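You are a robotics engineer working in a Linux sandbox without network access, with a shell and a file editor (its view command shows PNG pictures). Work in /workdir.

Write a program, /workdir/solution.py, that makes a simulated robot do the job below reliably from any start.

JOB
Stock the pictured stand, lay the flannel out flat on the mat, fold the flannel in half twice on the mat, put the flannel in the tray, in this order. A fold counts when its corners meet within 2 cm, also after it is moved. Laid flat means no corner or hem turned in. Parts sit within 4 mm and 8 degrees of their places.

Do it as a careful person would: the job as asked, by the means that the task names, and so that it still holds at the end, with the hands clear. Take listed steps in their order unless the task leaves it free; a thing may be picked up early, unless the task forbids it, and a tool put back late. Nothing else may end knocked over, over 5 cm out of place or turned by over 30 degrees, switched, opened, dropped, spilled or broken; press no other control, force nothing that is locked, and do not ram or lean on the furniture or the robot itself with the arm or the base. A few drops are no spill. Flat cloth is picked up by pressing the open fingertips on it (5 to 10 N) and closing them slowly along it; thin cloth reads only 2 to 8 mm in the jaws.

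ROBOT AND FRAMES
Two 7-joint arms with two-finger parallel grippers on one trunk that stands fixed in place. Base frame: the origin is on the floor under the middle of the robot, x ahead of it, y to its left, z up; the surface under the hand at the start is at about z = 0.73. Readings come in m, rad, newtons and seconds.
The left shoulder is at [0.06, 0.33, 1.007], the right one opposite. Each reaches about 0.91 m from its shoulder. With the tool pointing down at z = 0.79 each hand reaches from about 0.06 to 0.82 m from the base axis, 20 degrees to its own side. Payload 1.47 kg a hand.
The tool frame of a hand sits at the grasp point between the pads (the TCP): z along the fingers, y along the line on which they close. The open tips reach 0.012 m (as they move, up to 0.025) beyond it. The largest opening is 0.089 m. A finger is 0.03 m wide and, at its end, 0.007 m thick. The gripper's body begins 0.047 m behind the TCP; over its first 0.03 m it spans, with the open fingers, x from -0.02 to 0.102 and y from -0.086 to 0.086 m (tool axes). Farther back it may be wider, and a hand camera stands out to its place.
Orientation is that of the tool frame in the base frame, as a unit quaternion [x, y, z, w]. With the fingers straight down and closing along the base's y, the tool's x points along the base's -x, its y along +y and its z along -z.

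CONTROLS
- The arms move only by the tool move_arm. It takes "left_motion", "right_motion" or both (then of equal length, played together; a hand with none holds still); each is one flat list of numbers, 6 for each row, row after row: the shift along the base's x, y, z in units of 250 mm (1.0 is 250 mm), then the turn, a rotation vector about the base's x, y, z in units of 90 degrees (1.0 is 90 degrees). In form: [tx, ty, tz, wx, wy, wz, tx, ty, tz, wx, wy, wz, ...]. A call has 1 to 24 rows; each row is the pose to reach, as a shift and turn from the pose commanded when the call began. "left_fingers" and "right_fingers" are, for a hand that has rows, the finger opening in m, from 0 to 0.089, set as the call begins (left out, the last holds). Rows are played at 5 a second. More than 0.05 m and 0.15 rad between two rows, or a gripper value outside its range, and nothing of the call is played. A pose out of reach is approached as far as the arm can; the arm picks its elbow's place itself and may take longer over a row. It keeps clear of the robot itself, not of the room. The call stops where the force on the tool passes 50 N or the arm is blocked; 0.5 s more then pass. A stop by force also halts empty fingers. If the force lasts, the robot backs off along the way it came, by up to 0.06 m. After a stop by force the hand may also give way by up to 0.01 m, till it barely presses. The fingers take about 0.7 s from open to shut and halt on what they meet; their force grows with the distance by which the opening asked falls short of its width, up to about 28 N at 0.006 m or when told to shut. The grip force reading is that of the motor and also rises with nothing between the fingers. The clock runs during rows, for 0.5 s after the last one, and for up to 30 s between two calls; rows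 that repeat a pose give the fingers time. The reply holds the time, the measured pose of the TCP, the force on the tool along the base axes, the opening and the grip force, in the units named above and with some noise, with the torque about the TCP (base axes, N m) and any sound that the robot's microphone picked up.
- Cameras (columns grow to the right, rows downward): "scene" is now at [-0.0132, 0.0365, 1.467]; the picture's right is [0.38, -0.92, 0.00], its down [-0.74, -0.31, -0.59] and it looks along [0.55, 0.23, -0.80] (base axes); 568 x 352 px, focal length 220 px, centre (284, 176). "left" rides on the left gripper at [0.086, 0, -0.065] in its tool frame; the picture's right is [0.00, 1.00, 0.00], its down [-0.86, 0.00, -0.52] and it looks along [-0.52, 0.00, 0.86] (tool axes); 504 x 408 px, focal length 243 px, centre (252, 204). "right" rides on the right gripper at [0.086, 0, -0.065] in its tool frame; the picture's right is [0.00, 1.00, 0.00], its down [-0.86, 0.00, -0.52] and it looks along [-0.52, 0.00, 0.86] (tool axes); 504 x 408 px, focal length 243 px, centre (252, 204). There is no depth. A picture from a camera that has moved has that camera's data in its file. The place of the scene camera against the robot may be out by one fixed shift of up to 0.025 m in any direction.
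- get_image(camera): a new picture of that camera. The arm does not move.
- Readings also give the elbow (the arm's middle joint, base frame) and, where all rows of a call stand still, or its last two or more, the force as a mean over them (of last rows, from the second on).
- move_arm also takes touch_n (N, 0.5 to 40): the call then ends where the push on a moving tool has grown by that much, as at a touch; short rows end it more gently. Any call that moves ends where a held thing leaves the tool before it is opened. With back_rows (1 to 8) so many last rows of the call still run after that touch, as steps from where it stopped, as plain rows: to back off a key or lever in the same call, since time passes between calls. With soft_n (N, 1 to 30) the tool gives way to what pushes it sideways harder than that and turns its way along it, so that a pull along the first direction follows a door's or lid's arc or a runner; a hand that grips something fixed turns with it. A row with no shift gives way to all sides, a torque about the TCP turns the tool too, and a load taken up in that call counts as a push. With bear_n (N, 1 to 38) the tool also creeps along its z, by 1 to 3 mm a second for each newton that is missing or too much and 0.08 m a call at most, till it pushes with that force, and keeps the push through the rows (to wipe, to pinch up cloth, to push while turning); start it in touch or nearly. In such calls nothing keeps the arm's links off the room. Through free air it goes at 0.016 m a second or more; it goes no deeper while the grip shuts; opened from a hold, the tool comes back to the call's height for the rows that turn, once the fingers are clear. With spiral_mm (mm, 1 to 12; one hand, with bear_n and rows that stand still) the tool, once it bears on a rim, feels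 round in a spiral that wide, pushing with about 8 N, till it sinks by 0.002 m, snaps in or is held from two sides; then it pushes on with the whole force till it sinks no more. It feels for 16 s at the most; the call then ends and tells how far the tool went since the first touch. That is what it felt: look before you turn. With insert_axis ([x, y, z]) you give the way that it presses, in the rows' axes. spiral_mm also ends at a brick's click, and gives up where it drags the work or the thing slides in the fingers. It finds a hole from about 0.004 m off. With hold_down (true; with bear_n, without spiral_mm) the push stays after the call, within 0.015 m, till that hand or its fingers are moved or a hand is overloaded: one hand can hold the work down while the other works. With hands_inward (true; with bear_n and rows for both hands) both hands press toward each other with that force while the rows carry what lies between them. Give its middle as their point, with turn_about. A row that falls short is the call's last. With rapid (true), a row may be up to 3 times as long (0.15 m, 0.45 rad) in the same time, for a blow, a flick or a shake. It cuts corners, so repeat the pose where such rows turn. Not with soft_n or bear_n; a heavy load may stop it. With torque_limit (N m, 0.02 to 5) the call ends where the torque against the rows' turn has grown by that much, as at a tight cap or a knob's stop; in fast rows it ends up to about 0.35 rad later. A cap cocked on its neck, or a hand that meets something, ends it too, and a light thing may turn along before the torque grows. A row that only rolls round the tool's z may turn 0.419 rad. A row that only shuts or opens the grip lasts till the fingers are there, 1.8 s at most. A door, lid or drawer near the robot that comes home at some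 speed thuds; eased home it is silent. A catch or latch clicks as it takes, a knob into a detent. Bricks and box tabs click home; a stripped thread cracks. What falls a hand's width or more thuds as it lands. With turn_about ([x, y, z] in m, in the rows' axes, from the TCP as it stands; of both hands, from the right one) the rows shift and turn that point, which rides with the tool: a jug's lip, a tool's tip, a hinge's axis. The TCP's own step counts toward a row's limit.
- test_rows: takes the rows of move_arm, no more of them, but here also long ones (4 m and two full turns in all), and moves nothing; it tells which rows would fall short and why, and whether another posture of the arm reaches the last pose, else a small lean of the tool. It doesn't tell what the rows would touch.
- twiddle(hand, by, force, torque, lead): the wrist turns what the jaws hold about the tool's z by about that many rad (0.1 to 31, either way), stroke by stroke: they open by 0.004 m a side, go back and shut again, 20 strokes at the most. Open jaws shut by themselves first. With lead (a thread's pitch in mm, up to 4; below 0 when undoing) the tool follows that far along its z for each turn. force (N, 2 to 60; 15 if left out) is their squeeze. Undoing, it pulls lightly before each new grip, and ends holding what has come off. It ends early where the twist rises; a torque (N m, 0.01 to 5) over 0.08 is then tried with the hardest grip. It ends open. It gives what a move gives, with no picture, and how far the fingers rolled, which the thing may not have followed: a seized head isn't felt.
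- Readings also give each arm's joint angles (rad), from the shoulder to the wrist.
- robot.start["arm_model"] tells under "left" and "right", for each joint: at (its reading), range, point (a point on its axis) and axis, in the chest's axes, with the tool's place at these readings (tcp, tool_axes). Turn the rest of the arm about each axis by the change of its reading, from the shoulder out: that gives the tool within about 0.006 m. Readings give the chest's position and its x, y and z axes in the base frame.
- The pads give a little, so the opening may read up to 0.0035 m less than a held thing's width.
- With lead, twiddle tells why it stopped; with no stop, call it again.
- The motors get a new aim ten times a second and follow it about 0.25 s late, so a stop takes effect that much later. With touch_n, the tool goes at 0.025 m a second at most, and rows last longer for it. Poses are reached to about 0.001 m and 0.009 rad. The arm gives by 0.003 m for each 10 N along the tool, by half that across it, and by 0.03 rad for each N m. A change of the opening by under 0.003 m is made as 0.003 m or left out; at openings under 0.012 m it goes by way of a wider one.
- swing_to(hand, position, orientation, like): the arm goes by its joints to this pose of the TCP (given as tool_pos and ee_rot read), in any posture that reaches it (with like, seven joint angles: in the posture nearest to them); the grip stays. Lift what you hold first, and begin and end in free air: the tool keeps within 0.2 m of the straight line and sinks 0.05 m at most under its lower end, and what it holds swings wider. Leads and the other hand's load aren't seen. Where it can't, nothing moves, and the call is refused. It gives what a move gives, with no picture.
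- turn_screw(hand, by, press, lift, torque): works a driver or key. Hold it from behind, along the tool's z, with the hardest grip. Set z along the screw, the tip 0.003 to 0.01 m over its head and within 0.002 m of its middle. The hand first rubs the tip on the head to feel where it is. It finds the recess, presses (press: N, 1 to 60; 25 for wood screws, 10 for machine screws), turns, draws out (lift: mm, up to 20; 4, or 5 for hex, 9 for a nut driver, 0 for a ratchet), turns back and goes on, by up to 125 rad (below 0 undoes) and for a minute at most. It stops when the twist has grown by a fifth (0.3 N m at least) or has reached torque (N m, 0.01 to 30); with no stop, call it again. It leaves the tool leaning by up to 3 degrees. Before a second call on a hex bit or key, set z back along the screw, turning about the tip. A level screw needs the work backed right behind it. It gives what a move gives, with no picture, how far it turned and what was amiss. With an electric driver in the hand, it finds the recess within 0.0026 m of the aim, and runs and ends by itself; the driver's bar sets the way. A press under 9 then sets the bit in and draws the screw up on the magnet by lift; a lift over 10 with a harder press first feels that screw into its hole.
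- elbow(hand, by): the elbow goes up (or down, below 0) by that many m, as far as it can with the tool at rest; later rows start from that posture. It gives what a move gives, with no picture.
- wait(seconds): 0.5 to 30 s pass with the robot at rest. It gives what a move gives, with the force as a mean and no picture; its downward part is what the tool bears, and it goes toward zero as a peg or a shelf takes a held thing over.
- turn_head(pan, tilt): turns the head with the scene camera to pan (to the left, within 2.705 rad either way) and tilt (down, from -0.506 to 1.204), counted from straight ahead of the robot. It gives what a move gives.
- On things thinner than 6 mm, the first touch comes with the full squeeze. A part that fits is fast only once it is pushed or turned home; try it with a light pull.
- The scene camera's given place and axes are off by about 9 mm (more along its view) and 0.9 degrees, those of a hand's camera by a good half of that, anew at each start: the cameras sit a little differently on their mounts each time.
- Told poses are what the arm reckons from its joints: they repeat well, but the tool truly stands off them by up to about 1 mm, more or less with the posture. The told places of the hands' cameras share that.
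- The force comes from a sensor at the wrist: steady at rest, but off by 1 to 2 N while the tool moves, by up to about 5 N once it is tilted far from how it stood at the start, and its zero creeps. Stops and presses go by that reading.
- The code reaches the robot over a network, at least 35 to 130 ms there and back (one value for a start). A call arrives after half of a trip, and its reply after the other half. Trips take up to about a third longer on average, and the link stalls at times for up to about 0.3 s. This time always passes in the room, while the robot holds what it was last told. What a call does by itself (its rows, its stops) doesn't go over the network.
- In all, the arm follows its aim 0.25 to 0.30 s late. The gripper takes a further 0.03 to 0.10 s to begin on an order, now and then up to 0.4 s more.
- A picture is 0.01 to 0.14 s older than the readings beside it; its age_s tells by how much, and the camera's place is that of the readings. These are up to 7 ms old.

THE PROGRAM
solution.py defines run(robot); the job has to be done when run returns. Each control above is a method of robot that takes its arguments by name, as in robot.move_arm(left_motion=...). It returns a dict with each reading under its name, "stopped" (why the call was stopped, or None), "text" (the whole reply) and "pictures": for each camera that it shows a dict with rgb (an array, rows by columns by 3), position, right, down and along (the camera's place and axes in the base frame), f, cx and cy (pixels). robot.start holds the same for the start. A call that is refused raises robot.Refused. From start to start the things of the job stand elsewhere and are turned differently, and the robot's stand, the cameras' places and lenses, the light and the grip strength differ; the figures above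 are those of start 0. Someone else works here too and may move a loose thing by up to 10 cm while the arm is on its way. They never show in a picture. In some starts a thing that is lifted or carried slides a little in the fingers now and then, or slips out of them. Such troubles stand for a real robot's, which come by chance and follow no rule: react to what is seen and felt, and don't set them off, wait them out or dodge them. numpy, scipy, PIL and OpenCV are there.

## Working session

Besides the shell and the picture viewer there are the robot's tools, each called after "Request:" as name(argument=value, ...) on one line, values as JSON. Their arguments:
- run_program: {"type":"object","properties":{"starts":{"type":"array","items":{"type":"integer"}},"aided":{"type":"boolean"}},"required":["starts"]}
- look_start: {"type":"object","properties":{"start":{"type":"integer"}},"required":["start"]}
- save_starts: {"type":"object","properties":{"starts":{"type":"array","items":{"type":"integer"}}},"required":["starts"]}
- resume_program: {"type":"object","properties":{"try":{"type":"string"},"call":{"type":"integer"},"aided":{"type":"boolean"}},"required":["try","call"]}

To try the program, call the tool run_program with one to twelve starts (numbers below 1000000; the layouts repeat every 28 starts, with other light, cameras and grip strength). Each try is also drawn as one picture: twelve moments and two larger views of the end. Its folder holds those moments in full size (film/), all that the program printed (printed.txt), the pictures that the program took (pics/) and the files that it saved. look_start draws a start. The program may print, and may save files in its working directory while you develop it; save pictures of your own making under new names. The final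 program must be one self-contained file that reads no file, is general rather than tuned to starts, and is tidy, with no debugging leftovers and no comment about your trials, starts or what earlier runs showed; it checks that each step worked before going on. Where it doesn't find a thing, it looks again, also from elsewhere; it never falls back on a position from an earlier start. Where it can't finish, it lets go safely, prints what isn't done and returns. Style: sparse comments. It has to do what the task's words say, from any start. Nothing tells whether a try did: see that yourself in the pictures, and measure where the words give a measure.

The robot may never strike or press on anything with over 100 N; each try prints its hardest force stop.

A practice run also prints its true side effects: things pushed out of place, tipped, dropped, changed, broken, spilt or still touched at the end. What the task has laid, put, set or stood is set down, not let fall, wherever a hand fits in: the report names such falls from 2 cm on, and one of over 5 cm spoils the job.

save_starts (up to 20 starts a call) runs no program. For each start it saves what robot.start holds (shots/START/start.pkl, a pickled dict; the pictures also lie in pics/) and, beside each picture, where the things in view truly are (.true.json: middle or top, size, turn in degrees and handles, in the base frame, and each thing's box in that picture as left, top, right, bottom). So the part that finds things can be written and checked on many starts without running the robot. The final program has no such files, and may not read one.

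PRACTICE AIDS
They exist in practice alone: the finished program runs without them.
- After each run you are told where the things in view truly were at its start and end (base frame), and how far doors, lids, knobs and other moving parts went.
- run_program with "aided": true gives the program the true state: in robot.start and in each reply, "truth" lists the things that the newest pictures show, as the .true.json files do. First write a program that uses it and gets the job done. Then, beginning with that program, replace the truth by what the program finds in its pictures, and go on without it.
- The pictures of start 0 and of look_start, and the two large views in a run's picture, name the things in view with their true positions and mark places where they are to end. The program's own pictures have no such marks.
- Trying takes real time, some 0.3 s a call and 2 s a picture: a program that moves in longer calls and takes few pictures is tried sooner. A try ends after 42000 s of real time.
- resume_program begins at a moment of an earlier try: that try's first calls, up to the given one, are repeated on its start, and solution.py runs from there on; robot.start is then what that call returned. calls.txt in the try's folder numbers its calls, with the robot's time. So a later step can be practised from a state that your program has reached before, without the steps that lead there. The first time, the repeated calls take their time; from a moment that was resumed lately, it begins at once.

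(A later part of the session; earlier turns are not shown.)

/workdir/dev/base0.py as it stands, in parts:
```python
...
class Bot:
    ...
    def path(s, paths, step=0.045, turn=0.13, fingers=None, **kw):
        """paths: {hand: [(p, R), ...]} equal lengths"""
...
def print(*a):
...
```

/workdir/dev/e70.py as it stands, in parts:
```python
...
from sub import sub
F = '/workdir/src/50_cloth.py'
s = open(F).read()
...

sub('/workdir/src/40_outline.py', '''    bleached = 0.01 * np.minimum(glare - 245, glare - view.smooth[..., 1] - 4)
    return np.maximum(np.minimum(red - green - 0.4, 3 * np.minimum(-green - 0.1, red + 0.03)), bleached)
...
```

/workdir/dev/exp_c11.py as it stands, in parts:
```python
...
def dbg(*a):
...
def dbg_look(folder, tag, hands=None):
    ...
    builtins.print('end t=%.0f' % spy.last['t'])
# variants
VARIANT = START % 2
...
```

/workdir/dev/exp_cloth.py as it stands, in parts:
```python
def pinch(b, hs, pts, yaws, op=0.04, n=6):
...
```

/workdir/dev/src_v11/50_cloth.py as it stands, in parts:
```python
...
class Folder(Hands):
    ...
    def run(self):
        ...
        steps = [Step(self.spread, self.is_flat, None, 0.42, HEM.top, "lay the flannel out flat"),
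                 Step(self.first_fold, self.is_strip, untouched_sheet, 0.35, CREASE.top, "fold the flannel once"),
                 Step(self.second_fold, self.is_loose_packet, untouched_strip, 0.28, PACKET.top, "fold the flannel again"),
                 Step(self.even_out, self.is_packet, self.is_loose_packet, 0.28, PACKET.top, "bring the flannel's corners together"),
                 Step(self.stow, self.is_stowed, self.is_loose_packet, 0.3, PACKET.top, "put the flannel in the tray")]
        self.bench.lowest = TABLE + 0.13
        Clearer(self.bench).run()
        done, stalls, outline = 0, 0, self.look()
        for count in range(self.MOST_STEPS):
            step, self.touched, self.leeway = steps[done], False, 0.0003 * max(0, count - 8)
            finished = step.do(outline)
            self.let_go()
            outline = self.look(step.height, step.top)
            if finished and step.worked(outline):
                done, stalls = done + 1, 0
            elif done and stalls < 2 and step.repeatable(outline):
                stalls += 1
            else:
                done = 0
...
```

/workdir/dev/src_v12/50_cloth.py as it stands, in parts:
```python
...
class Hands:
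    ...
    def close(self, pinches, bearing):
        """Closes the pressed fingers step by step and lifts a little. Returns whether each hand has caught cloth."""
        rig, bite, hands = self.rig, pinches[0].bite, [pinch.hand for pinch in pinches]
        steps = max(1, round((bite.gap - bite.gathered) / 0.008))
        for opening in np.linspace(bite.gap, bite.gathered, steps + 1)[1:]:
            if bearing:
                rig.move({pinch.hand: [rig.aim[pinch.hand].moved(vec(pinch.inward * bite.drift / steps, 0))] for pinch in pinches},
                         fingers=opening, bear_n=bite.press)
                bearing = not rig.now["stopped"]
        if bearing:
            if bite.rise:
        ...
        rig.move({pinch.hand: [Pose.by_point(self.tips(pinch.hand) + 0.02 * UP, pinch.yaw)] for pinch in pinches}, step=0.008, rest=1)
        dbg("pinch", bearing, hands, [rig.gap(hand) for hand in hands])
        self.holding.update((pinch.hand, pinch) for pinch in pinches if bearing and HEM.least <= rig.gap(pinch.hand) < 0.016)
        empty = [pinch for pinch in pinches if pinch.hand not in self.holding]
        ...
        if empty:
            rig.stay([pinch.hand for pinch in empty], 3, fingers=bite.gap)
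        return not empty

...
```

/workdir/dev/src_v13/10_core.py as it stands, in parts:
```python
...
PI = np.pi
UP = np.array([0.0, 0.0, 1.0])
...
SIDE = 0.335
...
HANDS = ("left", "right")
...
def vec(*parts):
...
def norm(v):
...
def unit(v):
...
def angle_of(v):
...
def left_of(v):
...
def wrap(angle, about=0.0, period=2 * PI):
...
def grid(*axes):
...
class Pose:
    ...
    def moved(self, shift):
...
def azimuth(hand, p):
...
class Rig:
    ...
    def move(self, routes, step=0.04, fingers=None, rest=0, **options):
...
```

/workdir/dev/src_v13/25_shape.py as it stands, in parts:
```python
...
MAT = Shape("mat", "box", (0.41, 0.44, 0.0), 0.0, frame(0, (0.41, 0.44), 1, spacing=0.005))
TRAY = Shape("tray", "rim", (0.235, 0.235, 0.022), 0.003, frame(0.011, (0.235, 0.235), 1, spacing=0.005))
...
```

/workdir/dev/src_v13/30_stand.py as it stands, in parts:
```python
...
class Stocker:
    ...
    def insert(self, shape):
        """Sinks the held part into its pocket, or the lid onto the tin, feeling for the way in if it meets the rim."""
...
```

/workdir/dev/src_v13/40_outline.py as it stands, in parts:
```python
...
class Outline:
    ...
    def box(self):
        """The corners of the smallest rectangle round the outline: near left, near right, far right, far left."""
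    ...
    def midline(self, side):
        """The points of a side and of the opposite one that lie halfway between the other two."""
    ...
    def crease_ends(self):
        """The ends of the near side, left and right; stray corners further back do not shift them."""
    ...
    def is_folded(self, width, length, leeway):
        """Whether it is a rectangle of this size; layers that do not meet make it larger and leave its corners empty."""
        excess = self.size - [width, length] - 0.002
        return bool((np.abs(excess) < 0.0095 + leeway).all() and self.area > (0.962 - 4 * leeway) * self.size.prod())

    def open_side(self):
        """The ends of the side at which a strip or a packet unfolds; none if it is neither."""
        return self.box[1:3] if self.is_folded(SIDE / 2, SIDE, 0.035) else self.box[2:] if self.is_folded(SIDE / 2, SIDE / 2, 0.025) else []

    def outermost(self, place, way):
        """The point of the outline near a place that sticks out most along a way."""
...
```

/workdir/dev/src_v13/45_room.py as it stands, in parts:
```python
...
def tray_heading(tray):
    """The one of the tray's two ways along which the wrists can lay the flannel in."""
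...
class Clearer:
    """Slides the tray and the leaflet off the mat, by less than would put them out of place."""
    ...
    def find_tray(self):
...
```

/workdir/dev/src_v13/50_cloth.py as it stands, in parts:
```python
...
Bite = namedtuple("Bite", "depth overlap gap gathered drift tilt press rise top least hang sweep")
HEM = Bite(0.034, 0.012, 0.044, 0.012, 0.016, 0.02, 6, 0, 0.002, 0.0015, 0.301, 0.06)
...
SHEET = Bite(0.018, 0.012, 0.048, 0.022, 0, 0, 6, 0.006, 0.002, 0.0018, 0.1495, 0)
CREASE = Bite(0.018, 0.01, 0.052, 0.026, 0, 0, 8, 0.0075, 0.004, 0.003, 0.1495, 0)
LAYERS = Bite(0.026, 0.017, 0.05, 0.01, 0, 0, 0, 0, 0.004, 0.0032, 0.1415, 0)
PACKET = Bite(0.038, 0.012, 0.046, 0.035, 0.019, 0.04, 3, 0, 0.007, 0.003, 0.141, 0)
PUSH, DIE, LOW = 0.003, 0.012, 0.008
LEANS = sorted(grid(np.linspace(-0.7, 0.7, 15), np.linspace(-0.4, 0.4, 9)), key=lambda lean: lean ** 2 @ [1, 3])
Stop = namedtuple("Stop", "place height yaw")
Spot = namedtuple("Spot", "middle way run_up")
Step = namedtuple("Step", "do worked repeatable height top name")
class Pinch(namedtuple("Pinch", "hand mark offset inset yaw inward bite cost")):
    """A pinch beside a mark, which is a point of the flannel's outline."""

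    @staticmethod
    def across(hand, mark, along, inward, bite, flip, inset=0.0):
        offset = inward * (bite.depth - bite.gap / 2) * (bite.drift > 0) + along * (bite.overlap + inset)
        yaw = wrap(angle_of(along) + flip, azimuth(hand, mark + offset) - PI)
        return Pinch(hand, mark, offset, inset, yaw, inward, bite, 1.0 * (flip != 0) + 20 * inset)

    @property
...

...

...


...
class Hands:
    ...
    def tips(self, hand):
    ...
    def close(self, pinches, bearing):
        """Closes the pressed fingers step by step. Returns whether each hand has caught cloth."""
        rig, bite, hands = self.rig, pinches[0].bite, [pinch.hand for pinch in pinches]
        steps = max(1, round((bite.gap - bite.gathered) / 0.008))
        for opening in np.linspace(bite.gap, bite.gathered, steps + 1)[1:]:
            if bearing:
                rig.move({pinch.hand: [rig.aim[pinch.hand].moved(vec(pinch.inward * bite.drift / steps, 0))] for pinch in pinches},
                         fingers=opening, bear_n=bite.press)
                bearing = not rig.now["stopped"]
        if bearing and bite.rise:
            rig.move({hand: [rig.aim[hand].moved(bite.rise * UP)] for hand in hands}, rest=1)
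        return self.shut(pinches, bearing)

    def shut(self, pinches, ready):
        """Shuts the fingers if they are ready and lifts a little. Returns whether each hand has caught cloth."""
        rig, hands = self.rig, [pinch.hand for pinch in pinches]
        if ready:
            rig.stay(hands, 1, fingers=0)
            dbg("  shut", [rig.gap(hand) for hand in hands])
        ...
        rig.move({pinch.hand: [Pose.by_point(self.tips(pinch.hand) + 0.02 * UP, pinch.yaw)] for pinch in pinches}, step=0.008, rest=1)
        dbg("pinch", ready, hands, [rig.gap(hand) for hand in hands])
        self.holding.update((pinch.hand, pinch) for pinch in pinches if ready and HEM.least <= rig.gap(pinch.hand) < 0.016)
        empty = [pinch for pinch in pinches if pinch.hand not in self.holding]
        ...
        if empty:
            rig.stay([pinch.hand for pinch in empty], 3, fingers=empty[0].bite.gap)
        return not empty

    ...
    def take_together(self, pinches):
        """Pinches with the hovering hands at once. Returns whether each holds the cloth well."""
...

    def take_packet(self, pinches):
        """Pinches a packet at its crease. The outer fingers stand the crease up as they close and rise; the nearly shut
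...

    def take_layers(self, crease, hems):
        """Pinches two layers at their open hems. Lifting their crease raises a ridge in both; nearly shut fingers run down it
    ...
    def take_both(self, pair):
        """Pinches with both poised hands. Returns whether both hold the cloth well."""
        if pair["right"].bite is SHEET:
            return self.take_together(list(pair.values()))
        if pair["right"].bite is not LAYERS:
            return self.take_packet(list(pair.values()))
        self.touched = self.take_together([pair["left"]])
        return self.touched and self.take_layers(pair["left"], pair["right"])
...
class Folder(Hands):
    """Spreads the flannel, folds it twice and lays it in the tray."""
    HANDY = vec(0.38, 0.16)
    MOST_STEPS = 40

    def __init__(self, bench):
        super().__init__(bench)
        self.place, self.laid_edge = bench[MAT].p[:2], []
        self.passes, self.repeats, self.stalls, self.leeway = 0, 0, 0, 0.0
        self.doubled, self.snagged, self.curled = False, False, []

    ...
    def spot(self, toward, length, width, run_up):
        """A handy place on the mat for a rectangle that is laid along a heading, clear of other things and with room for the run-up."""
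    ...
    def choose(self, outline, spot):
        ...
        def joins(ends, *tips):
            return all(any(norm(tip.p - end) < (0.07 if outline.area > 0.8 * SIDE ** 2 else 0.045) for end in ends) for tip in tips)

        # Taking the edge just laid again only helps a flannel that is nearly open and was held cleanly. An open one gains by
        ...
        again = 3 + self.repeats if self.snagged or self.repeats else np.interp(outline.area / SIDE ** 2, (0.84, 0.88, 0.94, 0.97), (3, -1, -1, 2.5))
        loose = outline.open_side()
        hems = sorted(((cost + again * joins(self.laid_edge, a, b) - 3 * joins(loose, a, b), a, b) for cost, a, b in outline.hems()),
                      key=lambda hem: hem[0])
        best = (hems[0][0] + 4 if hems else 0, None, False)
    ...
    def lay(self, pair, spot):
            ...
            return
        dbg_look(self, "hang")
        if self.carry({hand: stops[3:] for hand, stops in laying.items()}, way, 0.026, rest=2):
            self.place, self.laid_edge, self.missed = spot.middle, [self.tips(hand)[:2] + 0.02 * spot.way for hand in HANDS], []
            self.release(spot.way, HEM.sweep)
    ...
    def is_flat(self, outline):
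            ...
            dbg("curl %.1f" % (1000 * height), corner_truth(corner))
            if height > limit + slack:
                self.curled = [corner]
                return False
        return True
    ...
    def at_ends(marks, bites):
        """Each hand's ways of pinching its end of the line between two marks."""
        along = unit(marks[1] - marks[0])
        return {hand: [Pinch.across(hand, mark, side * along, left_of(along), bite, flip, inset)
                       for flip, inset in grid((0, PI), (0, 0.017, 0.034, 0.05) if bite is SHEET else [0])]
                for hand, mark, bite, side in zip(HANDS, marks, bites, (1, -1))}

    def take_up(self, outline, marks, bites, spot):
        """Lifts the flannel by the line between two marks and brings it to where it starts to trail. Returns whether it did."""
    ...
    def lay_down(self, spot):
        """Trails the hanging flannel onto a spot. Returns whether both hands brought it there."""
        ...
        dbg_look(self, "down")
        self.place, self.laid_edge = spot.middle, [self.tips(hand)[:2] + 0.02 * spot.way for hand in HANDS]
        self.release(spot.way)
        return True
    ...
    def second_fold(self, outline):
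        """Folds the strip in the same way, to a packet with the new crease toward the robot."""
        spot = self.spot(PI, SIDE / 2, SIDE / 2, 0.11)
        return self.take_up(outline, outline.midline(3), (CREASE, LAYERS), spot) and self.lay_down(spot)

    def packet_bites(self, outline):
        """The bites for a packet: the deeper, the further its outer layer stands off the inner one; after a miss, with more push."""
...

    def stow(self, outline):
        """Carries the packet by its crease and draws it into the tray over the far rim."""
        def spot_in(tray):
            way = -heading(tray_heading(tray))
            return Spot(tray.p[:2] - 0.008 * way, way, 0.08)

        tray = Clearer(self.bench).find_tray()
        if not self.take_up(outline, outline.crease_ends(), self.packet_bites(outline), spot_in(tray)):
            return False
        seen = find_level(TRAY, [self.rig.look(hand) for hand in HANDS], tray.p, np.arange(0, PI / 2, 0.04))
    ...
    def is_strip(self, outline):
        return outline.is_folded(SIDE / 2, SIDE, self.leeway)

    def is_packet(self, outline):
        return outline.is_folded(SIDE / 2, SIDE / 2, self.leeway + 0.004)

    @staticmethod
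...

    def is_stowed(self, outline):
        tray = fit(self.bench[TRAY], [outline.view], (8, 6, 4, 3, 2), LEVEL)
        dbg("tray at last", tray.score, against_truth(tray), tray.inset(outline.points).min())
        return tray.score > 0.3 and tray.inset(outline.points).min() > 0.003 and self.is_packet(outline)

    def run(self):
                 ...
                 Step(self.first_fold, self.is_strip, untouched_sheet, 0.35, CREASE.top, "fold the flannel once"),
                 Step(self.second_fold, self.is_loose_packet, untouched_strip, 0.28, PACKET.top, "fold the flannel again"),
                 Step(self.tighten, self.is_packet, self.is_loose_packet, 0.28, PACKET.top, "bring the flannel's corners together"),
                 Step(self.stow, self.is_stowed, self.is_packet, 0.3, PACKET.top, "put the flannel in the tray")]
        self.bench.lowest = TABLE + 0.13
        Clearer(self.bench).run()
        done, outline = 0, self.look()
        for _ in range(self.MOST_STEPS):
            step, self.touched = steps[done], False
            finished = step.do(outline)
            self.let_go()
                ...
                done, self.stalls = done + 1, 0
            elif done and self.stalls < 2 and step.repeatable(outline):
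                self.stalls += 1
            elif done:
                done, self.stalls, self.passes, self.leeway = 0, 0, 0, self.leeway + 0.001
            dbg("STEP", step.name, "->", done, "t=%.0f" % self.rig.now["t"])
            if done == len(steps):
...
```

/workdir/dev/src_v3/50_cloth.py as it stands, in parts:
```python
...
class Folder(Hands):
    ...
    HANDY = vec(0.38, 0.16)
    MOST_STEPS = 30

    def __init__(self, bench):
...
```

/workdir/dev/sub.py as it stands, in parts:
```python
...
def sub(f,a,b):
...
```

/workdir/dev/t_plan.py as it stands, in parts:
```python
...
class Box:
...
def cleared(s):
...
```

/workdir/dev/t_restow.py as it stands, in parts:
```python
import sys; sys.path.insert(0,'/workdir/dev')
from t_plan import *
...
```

```bash
cd /workdir && cat > /tmp/e1.py <<'EOF'
import sys; sys.path.insert(0,'/workdir/dev')
from sub import sub
F='src/50_cloth.py'
sub(F,'''LAYERS = Bite(0.026, 0.017, 0.05, 0.01, 0, 0, 0, 0, 0.004, 0.0032, 0.1415, 0)
PACKET = Bite(0.038, 0.012, 0.046, 0.035, 0.019, 0.04, 3, 0, 0.007, 0.003, 0.141, 0)
PUSH, DIE, LOW = 0.003, 0.012, 0.008
''','''LAYERS = Bite(0.026, 0.017, 0.05, 0.01, 0, 0, 0, 0, 0.004, 0.00415, 0.1415, 0)
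PACKET = Bite(0.036, 0.012, 0.048, 0.012, 0.018, 0.04, 7, 0, 0.007, 0.003, 0.1495, 0)
''')
sub(F,'''    def across(hand, mark, along, inward, bite, flip, inset=0.0):
        offset = inward * (bite.depth - bite.gap / 2) * (bite.drift > 0) + along * (bite.overlap + inset)
        yaw = wrap(angle_of(along) + flip, azimuth(hand, mark + offset) - PI)
        return Pinch(hand, mark, offset, inset, yaw, inward, bite, 1.0 * (flip != 0) + 20 * inset)
''','''    def across(hand, mark, along, inward, bite, turn, inset=0.0):
        offset = inward * (bite.depth - bite.gap / 2) * (bite.drift > 0) + along * (bite.overlap + inset)
        yaw = wrap(angle_of(along) + turn, azimuth(hand, mark + offset) - PI)
        return Pinch(hand, mark, offset, inset, yaw, inward, bite, min(1.0, 3 * abs(turn)) + 20 * inset)
''')
sub(F,'''        """Closes the pressed fingers step by step. Returns whether each hand has caught cloth."""
''','''        """Closes the pressed fingers step by step and lifts a little. Returns whether each hand has caught cloth."""
''')
sub(F,'''        if bearing and bite.rise:
            rig.move({hand: [rig.aim[hand].moved(bite.rise * UP)] for hand in hands}, rest=1)
        return self.shut(pinches, bearing)

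    def shut(self, pinches, ready):
        """Shuts the fingers if they are ready and lifts a little. Returns whether each hand has caught cloth."""
        rig, hands = self.rig, [pinch.hand for pinch in pinches]
        if ready:
''','''        if bearing:
            if bite.rise:
                rig.move({hand: [rig.aim[hand].moved(bite.rise * UP)] for hand in hands}, rest=1)
''')
sub(F,'''dbg("pinch", ready, hands,''','''dbg("pinch", bearing, hands,''')
sub(F,'''for pinch in pinches if ready and HEM.least''','''for pinch in pinches if bearing and HEM.least''')
sub(F,'''fingers=empty[0].bite.gap)''','''fingers=bite.gap)''')
s=open('/workdir/'+F).read()
def cut(a,b):
    global s
    i=s.index(a); j=s.index(b,i); s=s[:i]+s[j:]
cut('    def take_packet(','    def take_layers(')
cut('    def packet_bites(','    def stow(')
cut('    @staticmethod\n    def is_loose_packet','    def is_stowed(')
open('/workdir/'+F,'w').write(s)
sub(F,'''        if pair["right"].bite is SHEET:
            return self.take_together(list(pair.values()))
        if pair["right"].bite is not LAYERS:
            return self.take_packet(list(pair.values()))
''','''        if pair["left"].bite is not CREASE:
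            return self.take_together(list(pair.values()))
''')
sub(F,'''    MOST_STEPS = 40
''','''    MOST_STEPS = 30
''')
sub(F,'''        self.place, self.laid_edge = bench[MAT].p[:2], []
        self.passes, self.repeats, self.stalls, self.leeway = 0, 0, 0, 0.0
''','''        self.place, self.laid_edge, self.open_side = bench[MAT].p[:2], [], vec(0, 0)
        self.passes, self.repeats, self.doubts, self.stalls, self.leeway = 0, 0, 0, 0, 0.0
''')
sub(F,'''            return all(any(norm(tip.p - end) < (0.07 if outline.area > 0.8 * SIDE ** 2 else 0.045) for end in ends) for tip in tips)
''','''            return all(any(norm(tip.p - end) < 0.075 for end in ends) for tip in tips)

        def unfolds(a, b):
            return self.open_side @ left_of(unit(a.p - b.p)) > 0.85
''')
sub(F,'''        loose = outline.open_side()
        hems = sorted(((cost + again * joins(self.laid_edge, a, b) - 3 * joins(loose, a, b), a, b) for cost, a, b in outline.hems()),
''','''        hems = sorted(((cost + again * joins(self.laid_edge, a, b) - 3 * unfolds(a, b), a, b) for cost, a, b in outline.hems()),
''')
sub(F,'''        dbg_look(self, "hang")
''','''        dbg_look(self, "hang")
        self.open_side = vec(0, 0)
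''')
sub(F,'''        self.place, self.laid_edge = spot.middle, [self.tips(hand)[:2] + 0.02 * spot.way for hand in HANDS]
''','''        self.place, self.laid_edge, self.open_side = spot.middle, [self.tips(hand)[:2] + 0.02 * spot.way for hand in HANDS], -spot.way
''')
sub(F,'''            if height > limit + slack:
                self.curled = [corner]
''','''            if height > limit + max(slack, 0.0012 * self.doubts):
                self.curled, self.doubts = [corner], self.doubts + 1
''')
sub(F,'''        """Each hand's ways of pinching its end of the line between two marks."""
        along = unit(marks[1] - marks[0])
        return {hand: [Pinch.across(hand, mark, side * along, left_of(along), bite, flip, inset)
                       for flip, inset in grid((0, PI), (0, 0.017, 0.034, 0.05) if bite is SHEET else [0])]
''','''        """Each hand's ways of pinching its end of the line between two marks; on a short line the cameras must face outward."""
        along = unit(marks[1] - marks[0])
        ways = grid((0, PI), (0, 0.017, 0.034, 0.05)) if bites[0] is SHEET else grid((0, 0.15, 0.3), [0])
        return {hand: [Pinch.across(hand, mark, side * along, left_of(along), bite, turn, inset) for turn, inset in ways]
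''')
sub(F,'''        spot = self.spot(PI, SIDE / 2, SIDE / 2, 0.11)
        return self.take_up(outline, outline.midline(3), (CREASE, LAYERS), spot) and self.lay_down(spot)
''','''        spot, layers = self.spot(PI + 0.08, SIDE / 2, SIDE / 2, 0.11), LAYERS._replace(least=max(0.0032, LAYERS.least - self.leeway / 6))
        return self.take_up(outline, outline.midline(3), (CREASE, layers), spot) and self.lay_down(spot)
''')
sub(F,'''            return Spot(tray.p[:2] - 0.008 * way, way, 0.08)

        tray = Clearer(self.bench).find_tray()
        if not self.take_up(outline, outline.crease_ends(), self.packet_bites(outline), spot_in(tray)):
''','''            return Spot(tray.p[:2] - 0.006 * way, way, 0.08)

        tray, depth = Clearer(self.bench).find_tray(), PACKET.depth + (0, -0.003, 0.003, -0.006, 0.006)[self.stalls]
        bite = PACKET._replace(depth=depth, gap=depth + PACKET.gathered, drift=depth / 2, hang=(SIDE - depth) / 2)
        if not self.take_up(outline, outline.crease_ends(), (bite, bite), spot_in(tray)):
''')
sub(F,'''        return outline.is_folded(SIDE / 2, SIDE, self.leeway)

    def is_packet(self, outline):
        return outline.is_folded(SIDE / 2, SIDE / 2, self.leeway + 0.004)
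''','''        return outline.is_folded(SIDE / 2, SIDE + 0.003, self.leeway)

    def is_packet(self, outline):
        return outline.is_folded(SIDE / 2, SIDE / 2, self.leeway + 0.0005)

    def is_handled_packet(self, outline):
        return outline.is_folded(SIDE / 2, SIDE / 2, self.leeway + 0.005)
''')
sub(F,'''tray.inset(outline.points).min() > 0.003 and self.is_packet(outline)''','''tray.inset(outline.points).min() > 0.003 and self.is_handled_packet(outline)''')
sub(F,'''                 Step(self.second_fold, self.is_loose_packet, untouched_strip, 0.28, PACKET.top, "fold the flannel again"),
                 Step(self.tighten, self.is_packet, self.is_loose_packet, 0.28, PACKET.top, "bring the flannel's corners together"),
                 Step(self.stow, self.is_stowed, self.is_packet, 0.3, PACKET.top, "put the flannel in the tray")]
''','''                 Step(self.second_fold, self.is_packet, untouched_strip, 0.28, PACKET.top, "fold the flannel again"),
                 Step(self.stow, self.is_stowed, self.is_handled_packet, 0.3, PACKET.top, "put the flannel in the tray")]
''')
sub(F,'''        for _ in range(self.MOST_STEPS):
            step, self.touched = steps[done], False
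''','''        for count in range(self.MOST_STEPS):
            step, self.touched, self.leeway = steps[done], False, 0.0004 * max(0, count - 8)
''')
sub(F,'''            elif done and self.stalls < 2 and step.repeatable(outline):''','''            elif done and self.stalls < 4 and step.repeatable(outline):''')
sub(F,'''                done, self.stalls, self.passes, self.leeway = 0, 0, 0, self.leeway + 0.001
''','''                done, self.stalls, self.passes = 0, 0, 0
''')
F='src/40_outline.py'
sub(F,'''(0.962 - 4 * leeway)''','''(0.955 - 4 * leeway)''')
sub(F,'''    def open_side(self):
        """The ends of the side at which a strip or a packet unfolds; none if it is neither."""
        return self.box[1:3] if self.is_folded(SIDE / 2, SIDE, 0.035) else self.box[2:] if self.is_folded(SIDE / 2, SIDE / 2, 0.025) else []

''','')
F='dev/exp_c11.py'
s=open('/workdir/'+F).read(); s=s[:s.index('# variants')].replace("+ 850","+ 1150"); open('/workdir/dev/exp_c12.py','w').write(s)
EOF
python3 /tmp/e1.py && grep -h "^plan" runs/072*/log.txt runs/078*/log.txt runs/062*/log.txt runs/060*/log.txt | awk '{print $2}' | sort -n | tr '\n' ' '; echo; cat dev/t_restow.py dev/t_plan.py
```

```text
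0.0 0.0 0.0 0.0 0.0 0.0 0.0 0.0 0.0 0.0 0.0 0.0 0.0 0.0 0.0 0.0 0.0 0.0 0.0 0.0 0.0 0.0 0.0 0.0 0.0 0.0 0.0 0.0 0.0 0.0 0.0 0.0 0.0 0.0 0.0 0.0 0.0 0.0 0.0 0.0 0.0 0.0 0.0 0.0 0.0 0.0 0.0 0.0 0.0 0.0 0.0 0.0 0.0 0.01 0.01 0.01 0.01 0.01 0.01 0.01 0.01 0.01 0.01 0.01 0.01 0.01 0.01 0.01 0.01 0.01 0.01 0.01 0.01 0.01 0.01 0.04 0.04 0.04 0.04 0.04 0.04 0.04 0.07 0.07 0.07 0.07 0.11 0.19 0.29 0.34 0.35 0.43 0.44 0.45 0.49 0.56 0.6 0.66 1.0 1.0 1.0 1.0 1.0 1.0 1.0 1.0 1.0 1.0 1.0 1.0 1.01 1.01 1.03 1.07 1.07 1.07 1.08 1.09 1.12 1.13 1.2 1.28 1.28 1.34 1.34 1.34 1.4 1.4 1.4 1.42 1.48 1.5 5.68 8.27 10.09 11.32 
import sys; sys.path.insert(0,'/workdir/dev')
from t_plan import *
for s in map(int, sys.argv[1:] or (0,3,6,10,14,19,22,26)):
    b=cleared(s); f=Folder(b); tray=b[TRAY]; h=tray_heading(tray)
    for dx in (0,-.01):
        o=Box(tray.p[:2]+dx*heading(h),h,.172,.172); marks=o.crease_ends(); along=unit(marks[1]-marks[0]); out=[]
        for hand,mark,side in zip(HANDS,marks,(1,-1)):
            for flip in (0,PI):
                p=Pinch.across(hand,mark,side*along,left_of(along),STOWED,flip)
                pose=p.pose(b.support(p.held)+.005)
                swept = pose.point(grid((-0.017, 0, 0.017), np.linspace(-1, 1, 9) * (p.bite.gap / 2 + 0.009), [tip_reach(0)]))
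                out.append('%s%d strain %.1f lack %.3f room %.3f tray %.3f'%(hand[0],flip>0,f.strain(p),f.lack(hand,pose,p.bite.gap),b.hand_room(pose,p.bite.gap,0,floor=TABLE-.005),tray.inset(swept).min()))
        builtins.print(s,dx,' | '.join(out))
import sys; sys.path.insert(0,'/workdir/dev')
from t_cloth import *
import builtins, lib
class Box:
    def __init__(s, m, yaw, l, w): s.middle=m; s.box = s.corners = np.array([m+turned(yaw).apply([x*l/2,y*w/2,0])[:2] for x,y in ((-1,1),(-1,-1),(1,-1),(1,1))])
    def midline(s,k): return np.array([s.box[k]+s.box[(k+1)%4],s.box[(k+2)%4]+s.box[(k+3)%4]])/2
    def crease_ends(s): return s.box[:2]
def cleared(s):
    b=bench_of(s); b.wall=b[MAT].p[1]+.6; c=Clearer(b)
    tray=b[TRAY]; g=c.tray_goal(tray)
    if g: b.note(g)
    L=b[LEAFLET]; L=b.note(Thing(LEAFLET,L.p,turned(wrap(L.yaw,0,PI))))
    if b[MAT].inset(footprint(L)).max()>.003:
        turn=np.clip(-L.yaw,-.3,.3); b.note(shifted(L,.039*heading(L.yaw+turn/2),turn))
    st=b[STAND]; intr=b[MAT].inset(st.hull()).max()
    if intr>.02: b.note(shifted(st,(0,intr),0))
    return b
if __name__=='__main__':
  for s in map(int, sys.argv[1:] or range(28)):
    b=cleared(s); t0=time.time(); out=['%2d'%s]
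    f=Folder(b); spot=f.spot(PI,SIDE,SIDE,.08); t1=time.time()-t0; m,psi=spot.middle,angle_of(-spot.way); o=Box(m,psi,SIDE,SIDE); C=o.box
    out.append('%s %.2f in %.3f r%.2f'%(np.round(m,2),psi,b[MAT].inset(C).min(),spot.run_up))
    pair={'left':Pinch.across('left',C[0],unit(C[1]-C[0]),heading(psi),HEM,0),'right':Pinch.across('right',C[1],unit(C[0]-C[1]),heading(psi),HEM,0)}
    r,cost=f.routes(f.laying(pair,spot,.311),heading(psi)); out.append('lay %.2f'%cost)
    o.tips=[Tip(C[k],0,PI/2,{1:unit(C[(k+1)%4]-C[k]),-1:unit(C[k-1]-C[k])}) for k in range(4)]; out.append('flip '+' '.join('%.1f'%min(f.strain(p) for p in f.pinches(h,o.tips[k],sd)) for h,k,sd in (('right',2,1),('left',3,-1))))
    vp=[viewpoint(C[2],.13,-1+t,1.0) for t in (0,-.3,.3)]; out.append('vp '+''.join('01'[bool(within_reach('left',p) and b.hand_room(p)>.015)] for p in vp))
    f.take_both=lambda *a: False; logs=[]
    f.spot.__func__.__globals__['dbg']=lambda *a: logs.append(a)
    b.park=lambda h:0; b.travel=lambda *a,**k:False
    def rep(n): _,cost,sp,ps=logs[-1]; out.append('%s %.2f %s r%.2f'%(n,cost,sp.middle.round(2),sp.run_up)); return sp.middle,sp.way
    f.first_fold(o); mid,way=rep('f1'); f.second_fold(Box(mid,wrap(angle_of(way)+PI/2,0,PI),SIDE,SIDE/2)); mid,way=rep('f2')
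    Clearer.find_tray=lambda self: self.bench[TRAY]
    f.even_out(Box(mid,wrap(angle_of(way),0,PI),SIDE/2,SIDE/2)); mid,way=rep('ev')
    f.stow(Box(mid,wrap(angle_of(way),0,PI),SIDE/2,SIDE/2)); rep('st')
    builtins.print(' | '.join(out),'%.1f %.0fs'%(t1,time.time()-t0),flush=True)
```

```bash
cd /workdir && cat dev/t_cloth.py dev/par.py | head -60; cat > dev/t_stow.py <<'EOF'
import sys; sys.path.insert(0,'/workdir/dev')
from t_plan import *
for s in map(int, sys.argv[1:]):
    b=cleared(s); f=Folder(b); logs=[]; out=['%2d'%s]
    f.poise=lambda *a: False
    f.spot.__func__.__globals__['dbg']=lambda *a: logs.append(a)
    Clearer.find_tray=lambda self: self.bench[TRAY]
    sp=f.spot(PI/2,SIDE/2,SIDE,.11)
    for dy in (-.1,0,.1):
        f.second_fold(Box(sp.middle,wrap(angle_of(sp.way)+PI/2,0,PI)+dy,SIDE,SIDE/2)); out.append('%.1f'%logs[-1][1])
    sp=logs[-1][2]; out.append('| %s %.2f th %.2f'%(sp.middle.round(2),wrap(angle_of(-sp.way)),tray_heading(b[TRAY])))
    for dy in (-.25,-.15,-.08,0,.1):
        f.stow(Box(sp.middle+[-.01,.01],wrap(angle_of(-sp.way))+dy,SIDE/2,SIDE/2)); out.append('%.1f'%logs[-1][1])
    f.stow(Box(b[TRAY].p[:2],tray_heading(b[TRAY]),.172,.172)); out.append('| %.1f'%logs[-1][1])
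    builtins.print(' '.join(out),flush=True)
EOF
nproc; seq 0 27 | xargs -P 4 -n 7 python3 dev/t_stow.py | sort -n
```

```text
import sys; sys.path.insert(0,'/workdir/dev')
from lib import *
def th(shape,t,dy=0): return Thing(shape,np.array(t.get('centre',t.get('top')),float),turned(np.radians(t['yaw']+dy)))
class R: pass
def bench_of(s):
    T=layout(s); b=Bench(R()); b.rig.aim={'left':Pose((.4,.4,1),-1.6),'right':Pose((.33,-.17,1),-1.2)}
    b.note(th(MAT,T.get('mat',{'centre':[.45,.195,.73],'yaw':-90}),90))
    tr=T.get('tray',T.get('cloth tray')); b.note(Thing(TRAY,vec(tr.get('centre',tr.get('top'))[:2],.741),turned(np.radians(tr['yaw']))))
    b.note(th(LEAFLET,T.get('leaflet',{'centre':[.85,.2,.863],'yaw':-90}),90))
    b.note(th(BOARD,T.get('polishing board',{'centre':[.42,b[MAT].p[1]+.34,.735],'yaw':90}),90))
    b.note(th(STAND,T['polishing stand']))
    return b
if __name__=='__main__':
  for run in sorted(glob.glob('runs/008_*')+glob.glob('runs/009_*')):
    r=int(run.split('start')[1])
    if '009' in run and r in (1,4,7,13): continue
    f=Folder(bench_of(r)); t=time.time(); spot=f.spot(); t1=time.time()
    for p in load(run+'/p*_right_*.pkl')[::-1]:
        o=Outline(View(p,np.zeros(6)),f.place)
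        if o.whole: break
    print(r,o.whole,'%.2f'%(o.area/.09),spot[0]-f.place,round(spot[1],2),[(round(c,2),a.p.round(2).tolist(),b.p.round(2).tolist()) for c,a,b in o.hems()[:2]],np.array(layout(r)['flannel']['own_corners'])[[3,0],:2].tolist())
    f.choose(o,spot); print('   t %.1f %.1f'%(t1-t,time.time()-t1))
import re, glob, numpy as np
rows=[]
for run in ('062','072','078'):
    for d in sorted(glob.glob(f'runs/{run}_start*')):
        flat=f1=None; n=0
        for l in open(d+'/printed.txt'):
            if l.startswith('flat'): flat=l; n+=1
            if l.startswith('fold1'): f1=l
            if l.startswith('fold2'):
                o=re.search(r' ([0-3]{4}) o',flat); z=re.findall(r' z(\S+)',flat)[-1]
                m=re.search(r'A(\d+) x(\S+) y(\S+) z(\S+)',l)
                g=re.findall(r' g([\d.]+)',l); h=re.search(r'hang(\S+)',l)
                p=re.search(r'(\d+,\d+ f\S+ )?P\S+ far\S+ near\S+',f1)
                if m:
                    x=np.array(eval(m[2])); s=x[0]+x[3]-x[1]-x[2]
                    rows.append((int(o[1][0])%2,s,d[5:],n,o[1],z,p and p[0],g,h and h[1],m[0]))
                else: rows.append((int(o[1][0])%2,-99,d[5:],n,o[1],z,p and p[0],g,None,''))
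for r in sorted(rows): print(*r)
2
 0 0.0 0.0 0.0 | [0.43 0.16] 0.08 th -0.05 0.1 0.0 0.0 0.0 0.0 | 0.8
 1 0.0 0.0 0.0 | [0.38 0.16] 0.08 th 0.00 0.5 0.0 0.0 0.0 0.0 | 0.8
 2 0.0 0.0 0.0 | [0.38 0.16] 0.08 th 0.02 0.5 0.0 0.0 0.0 0.0 | 0.8
 3 0.0 0.0 0.0 | [0.38 0.16] 0.08 th -0.05 0.5 0.0 0.0 0.0 0.0 | 0.8
 4 0.1 0.1 0.1 | [0.43 0.2 ] 0.08 th -0.00 0.3 0.0 0.0 0.0 0.0 | 0.8
 5 0.0 0.0 0.0 | [0.38 0.16] 0.08 th -0.37 0.5 0.1 0.1 0.1 0.1 | 0.9
 6 0.0 0.0 0.0 | [0.38 0.16] 0.08 th -0.04 0.5 0.0 0.0 0.0 0.0 | 0.8
 7 0.0 0.0 0.0 | [0.38 0.21] 0.08 th 0.11 0.5 0.1 0.0 0.1 0.5 | 0.8
 8 0.0 0.0 0.0 | [0.38 0.2 ] 0.08 th -0.16 0.5 0.1 0.0 0.0 0.1 | 0.8
 9 0.0 0.0 0.0 | [0.38 0.16] 0.08 th -0.03 0.5 0.0 0.0 0.0 0.0 | 0.8
10 0.1 0.1 0.1 | [0.43 0.21] 0.08 th 0.06 0.4 0.0 0.0 0.0 0.0 | 0.8
11 0.1 0.1 0.1 | [0.38 0.25] 0.08 th 0.02 0.5 0.3 0.0 0.5 12.0 | 0.8
12 0.0 0.0 0.0 | [0.38 0.16] 0.08 th 0.01 0.5 0.0 0.0 0.0 0.0 | 0.8
13 0.0 0.0 0.0 | [0.38 0.16] 0.08 th -0.03 0.5 0.0 0.0 0.0 0.0 | 0.8
14 0.1 0.1 0.1 | [0.38 0.23] 0.08 th -0.02 0.5 0.3 0.0 0.4 12.0 | 0.8
15 0.0 0.0 0.0 | [0.38 0.16] 0.08 th -0.12 0.5 0.0 0.0 0.0 0.0 | 0.8
16 0.0 0.0 0.0 | [0.38 0.16] 0.08 th -0.00 0.5 0.0 0.0 0.0 0.0 | 0.8
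17 0.0 0.0 0.0 | [0.38 0.16] 0.08 th -0.04 0.5 0.0 0.0 0.0 0.0 | 0.8
18 0.0 0.0 0.0 | [0.38 0.18] 0.08 th -0.01 0.5 0.0 0.0 0.0 0.0 | 0.8
19 0.2 0.2 0.2 | [0.38 0.3 ] 0.08 th 0.02 0.8 0.5 0.0 0.1 12.0 | 0.8
20 0.0 0.0 0.0 | [0.38 0.16] 0.08 th 0.03 0.5 0.0 0.0 0.0 0.0 | 0.8
21 0.0 0.0 0.0 | [0.38 0.18] 0.08 th 0.01 0.5 0.0 0.0 0.0 0.0 | 0.8
22 0.0 0.0 0.0 | [0.38 0.16] 0.08 th 0.01 0.5 0.0 0.0 0.0 0.0 | 0.8
23 0.0 0.0 0.0 | [0.38 0.16] 0.08 th 0.14 0.5 0.0 0.0 0.0 0.0 | 0.8
24 0.0 0.0 0.0 | [0.38 0.16] 0.08 th -0.02 0.5 0.0 0.0 0.0 0.0 | 0.8
25 0.0 0.0 0.0 | [0.38 0.17] 0.08 th 0.02 0.5 0.0 0.0 0.0 0.0 | 0.8
26 0.0 0.0 0.0 | [0.38 0.16] 0.08 th -0.44 0.5 0.1 0.1 0.1 0.1 | 0.9
27 0.0 0.0 0.0 | [0.38 0.2 ] 0.08 th -0.02 0.5 0.0 0.0 0.0 0.0 | 0.8
```

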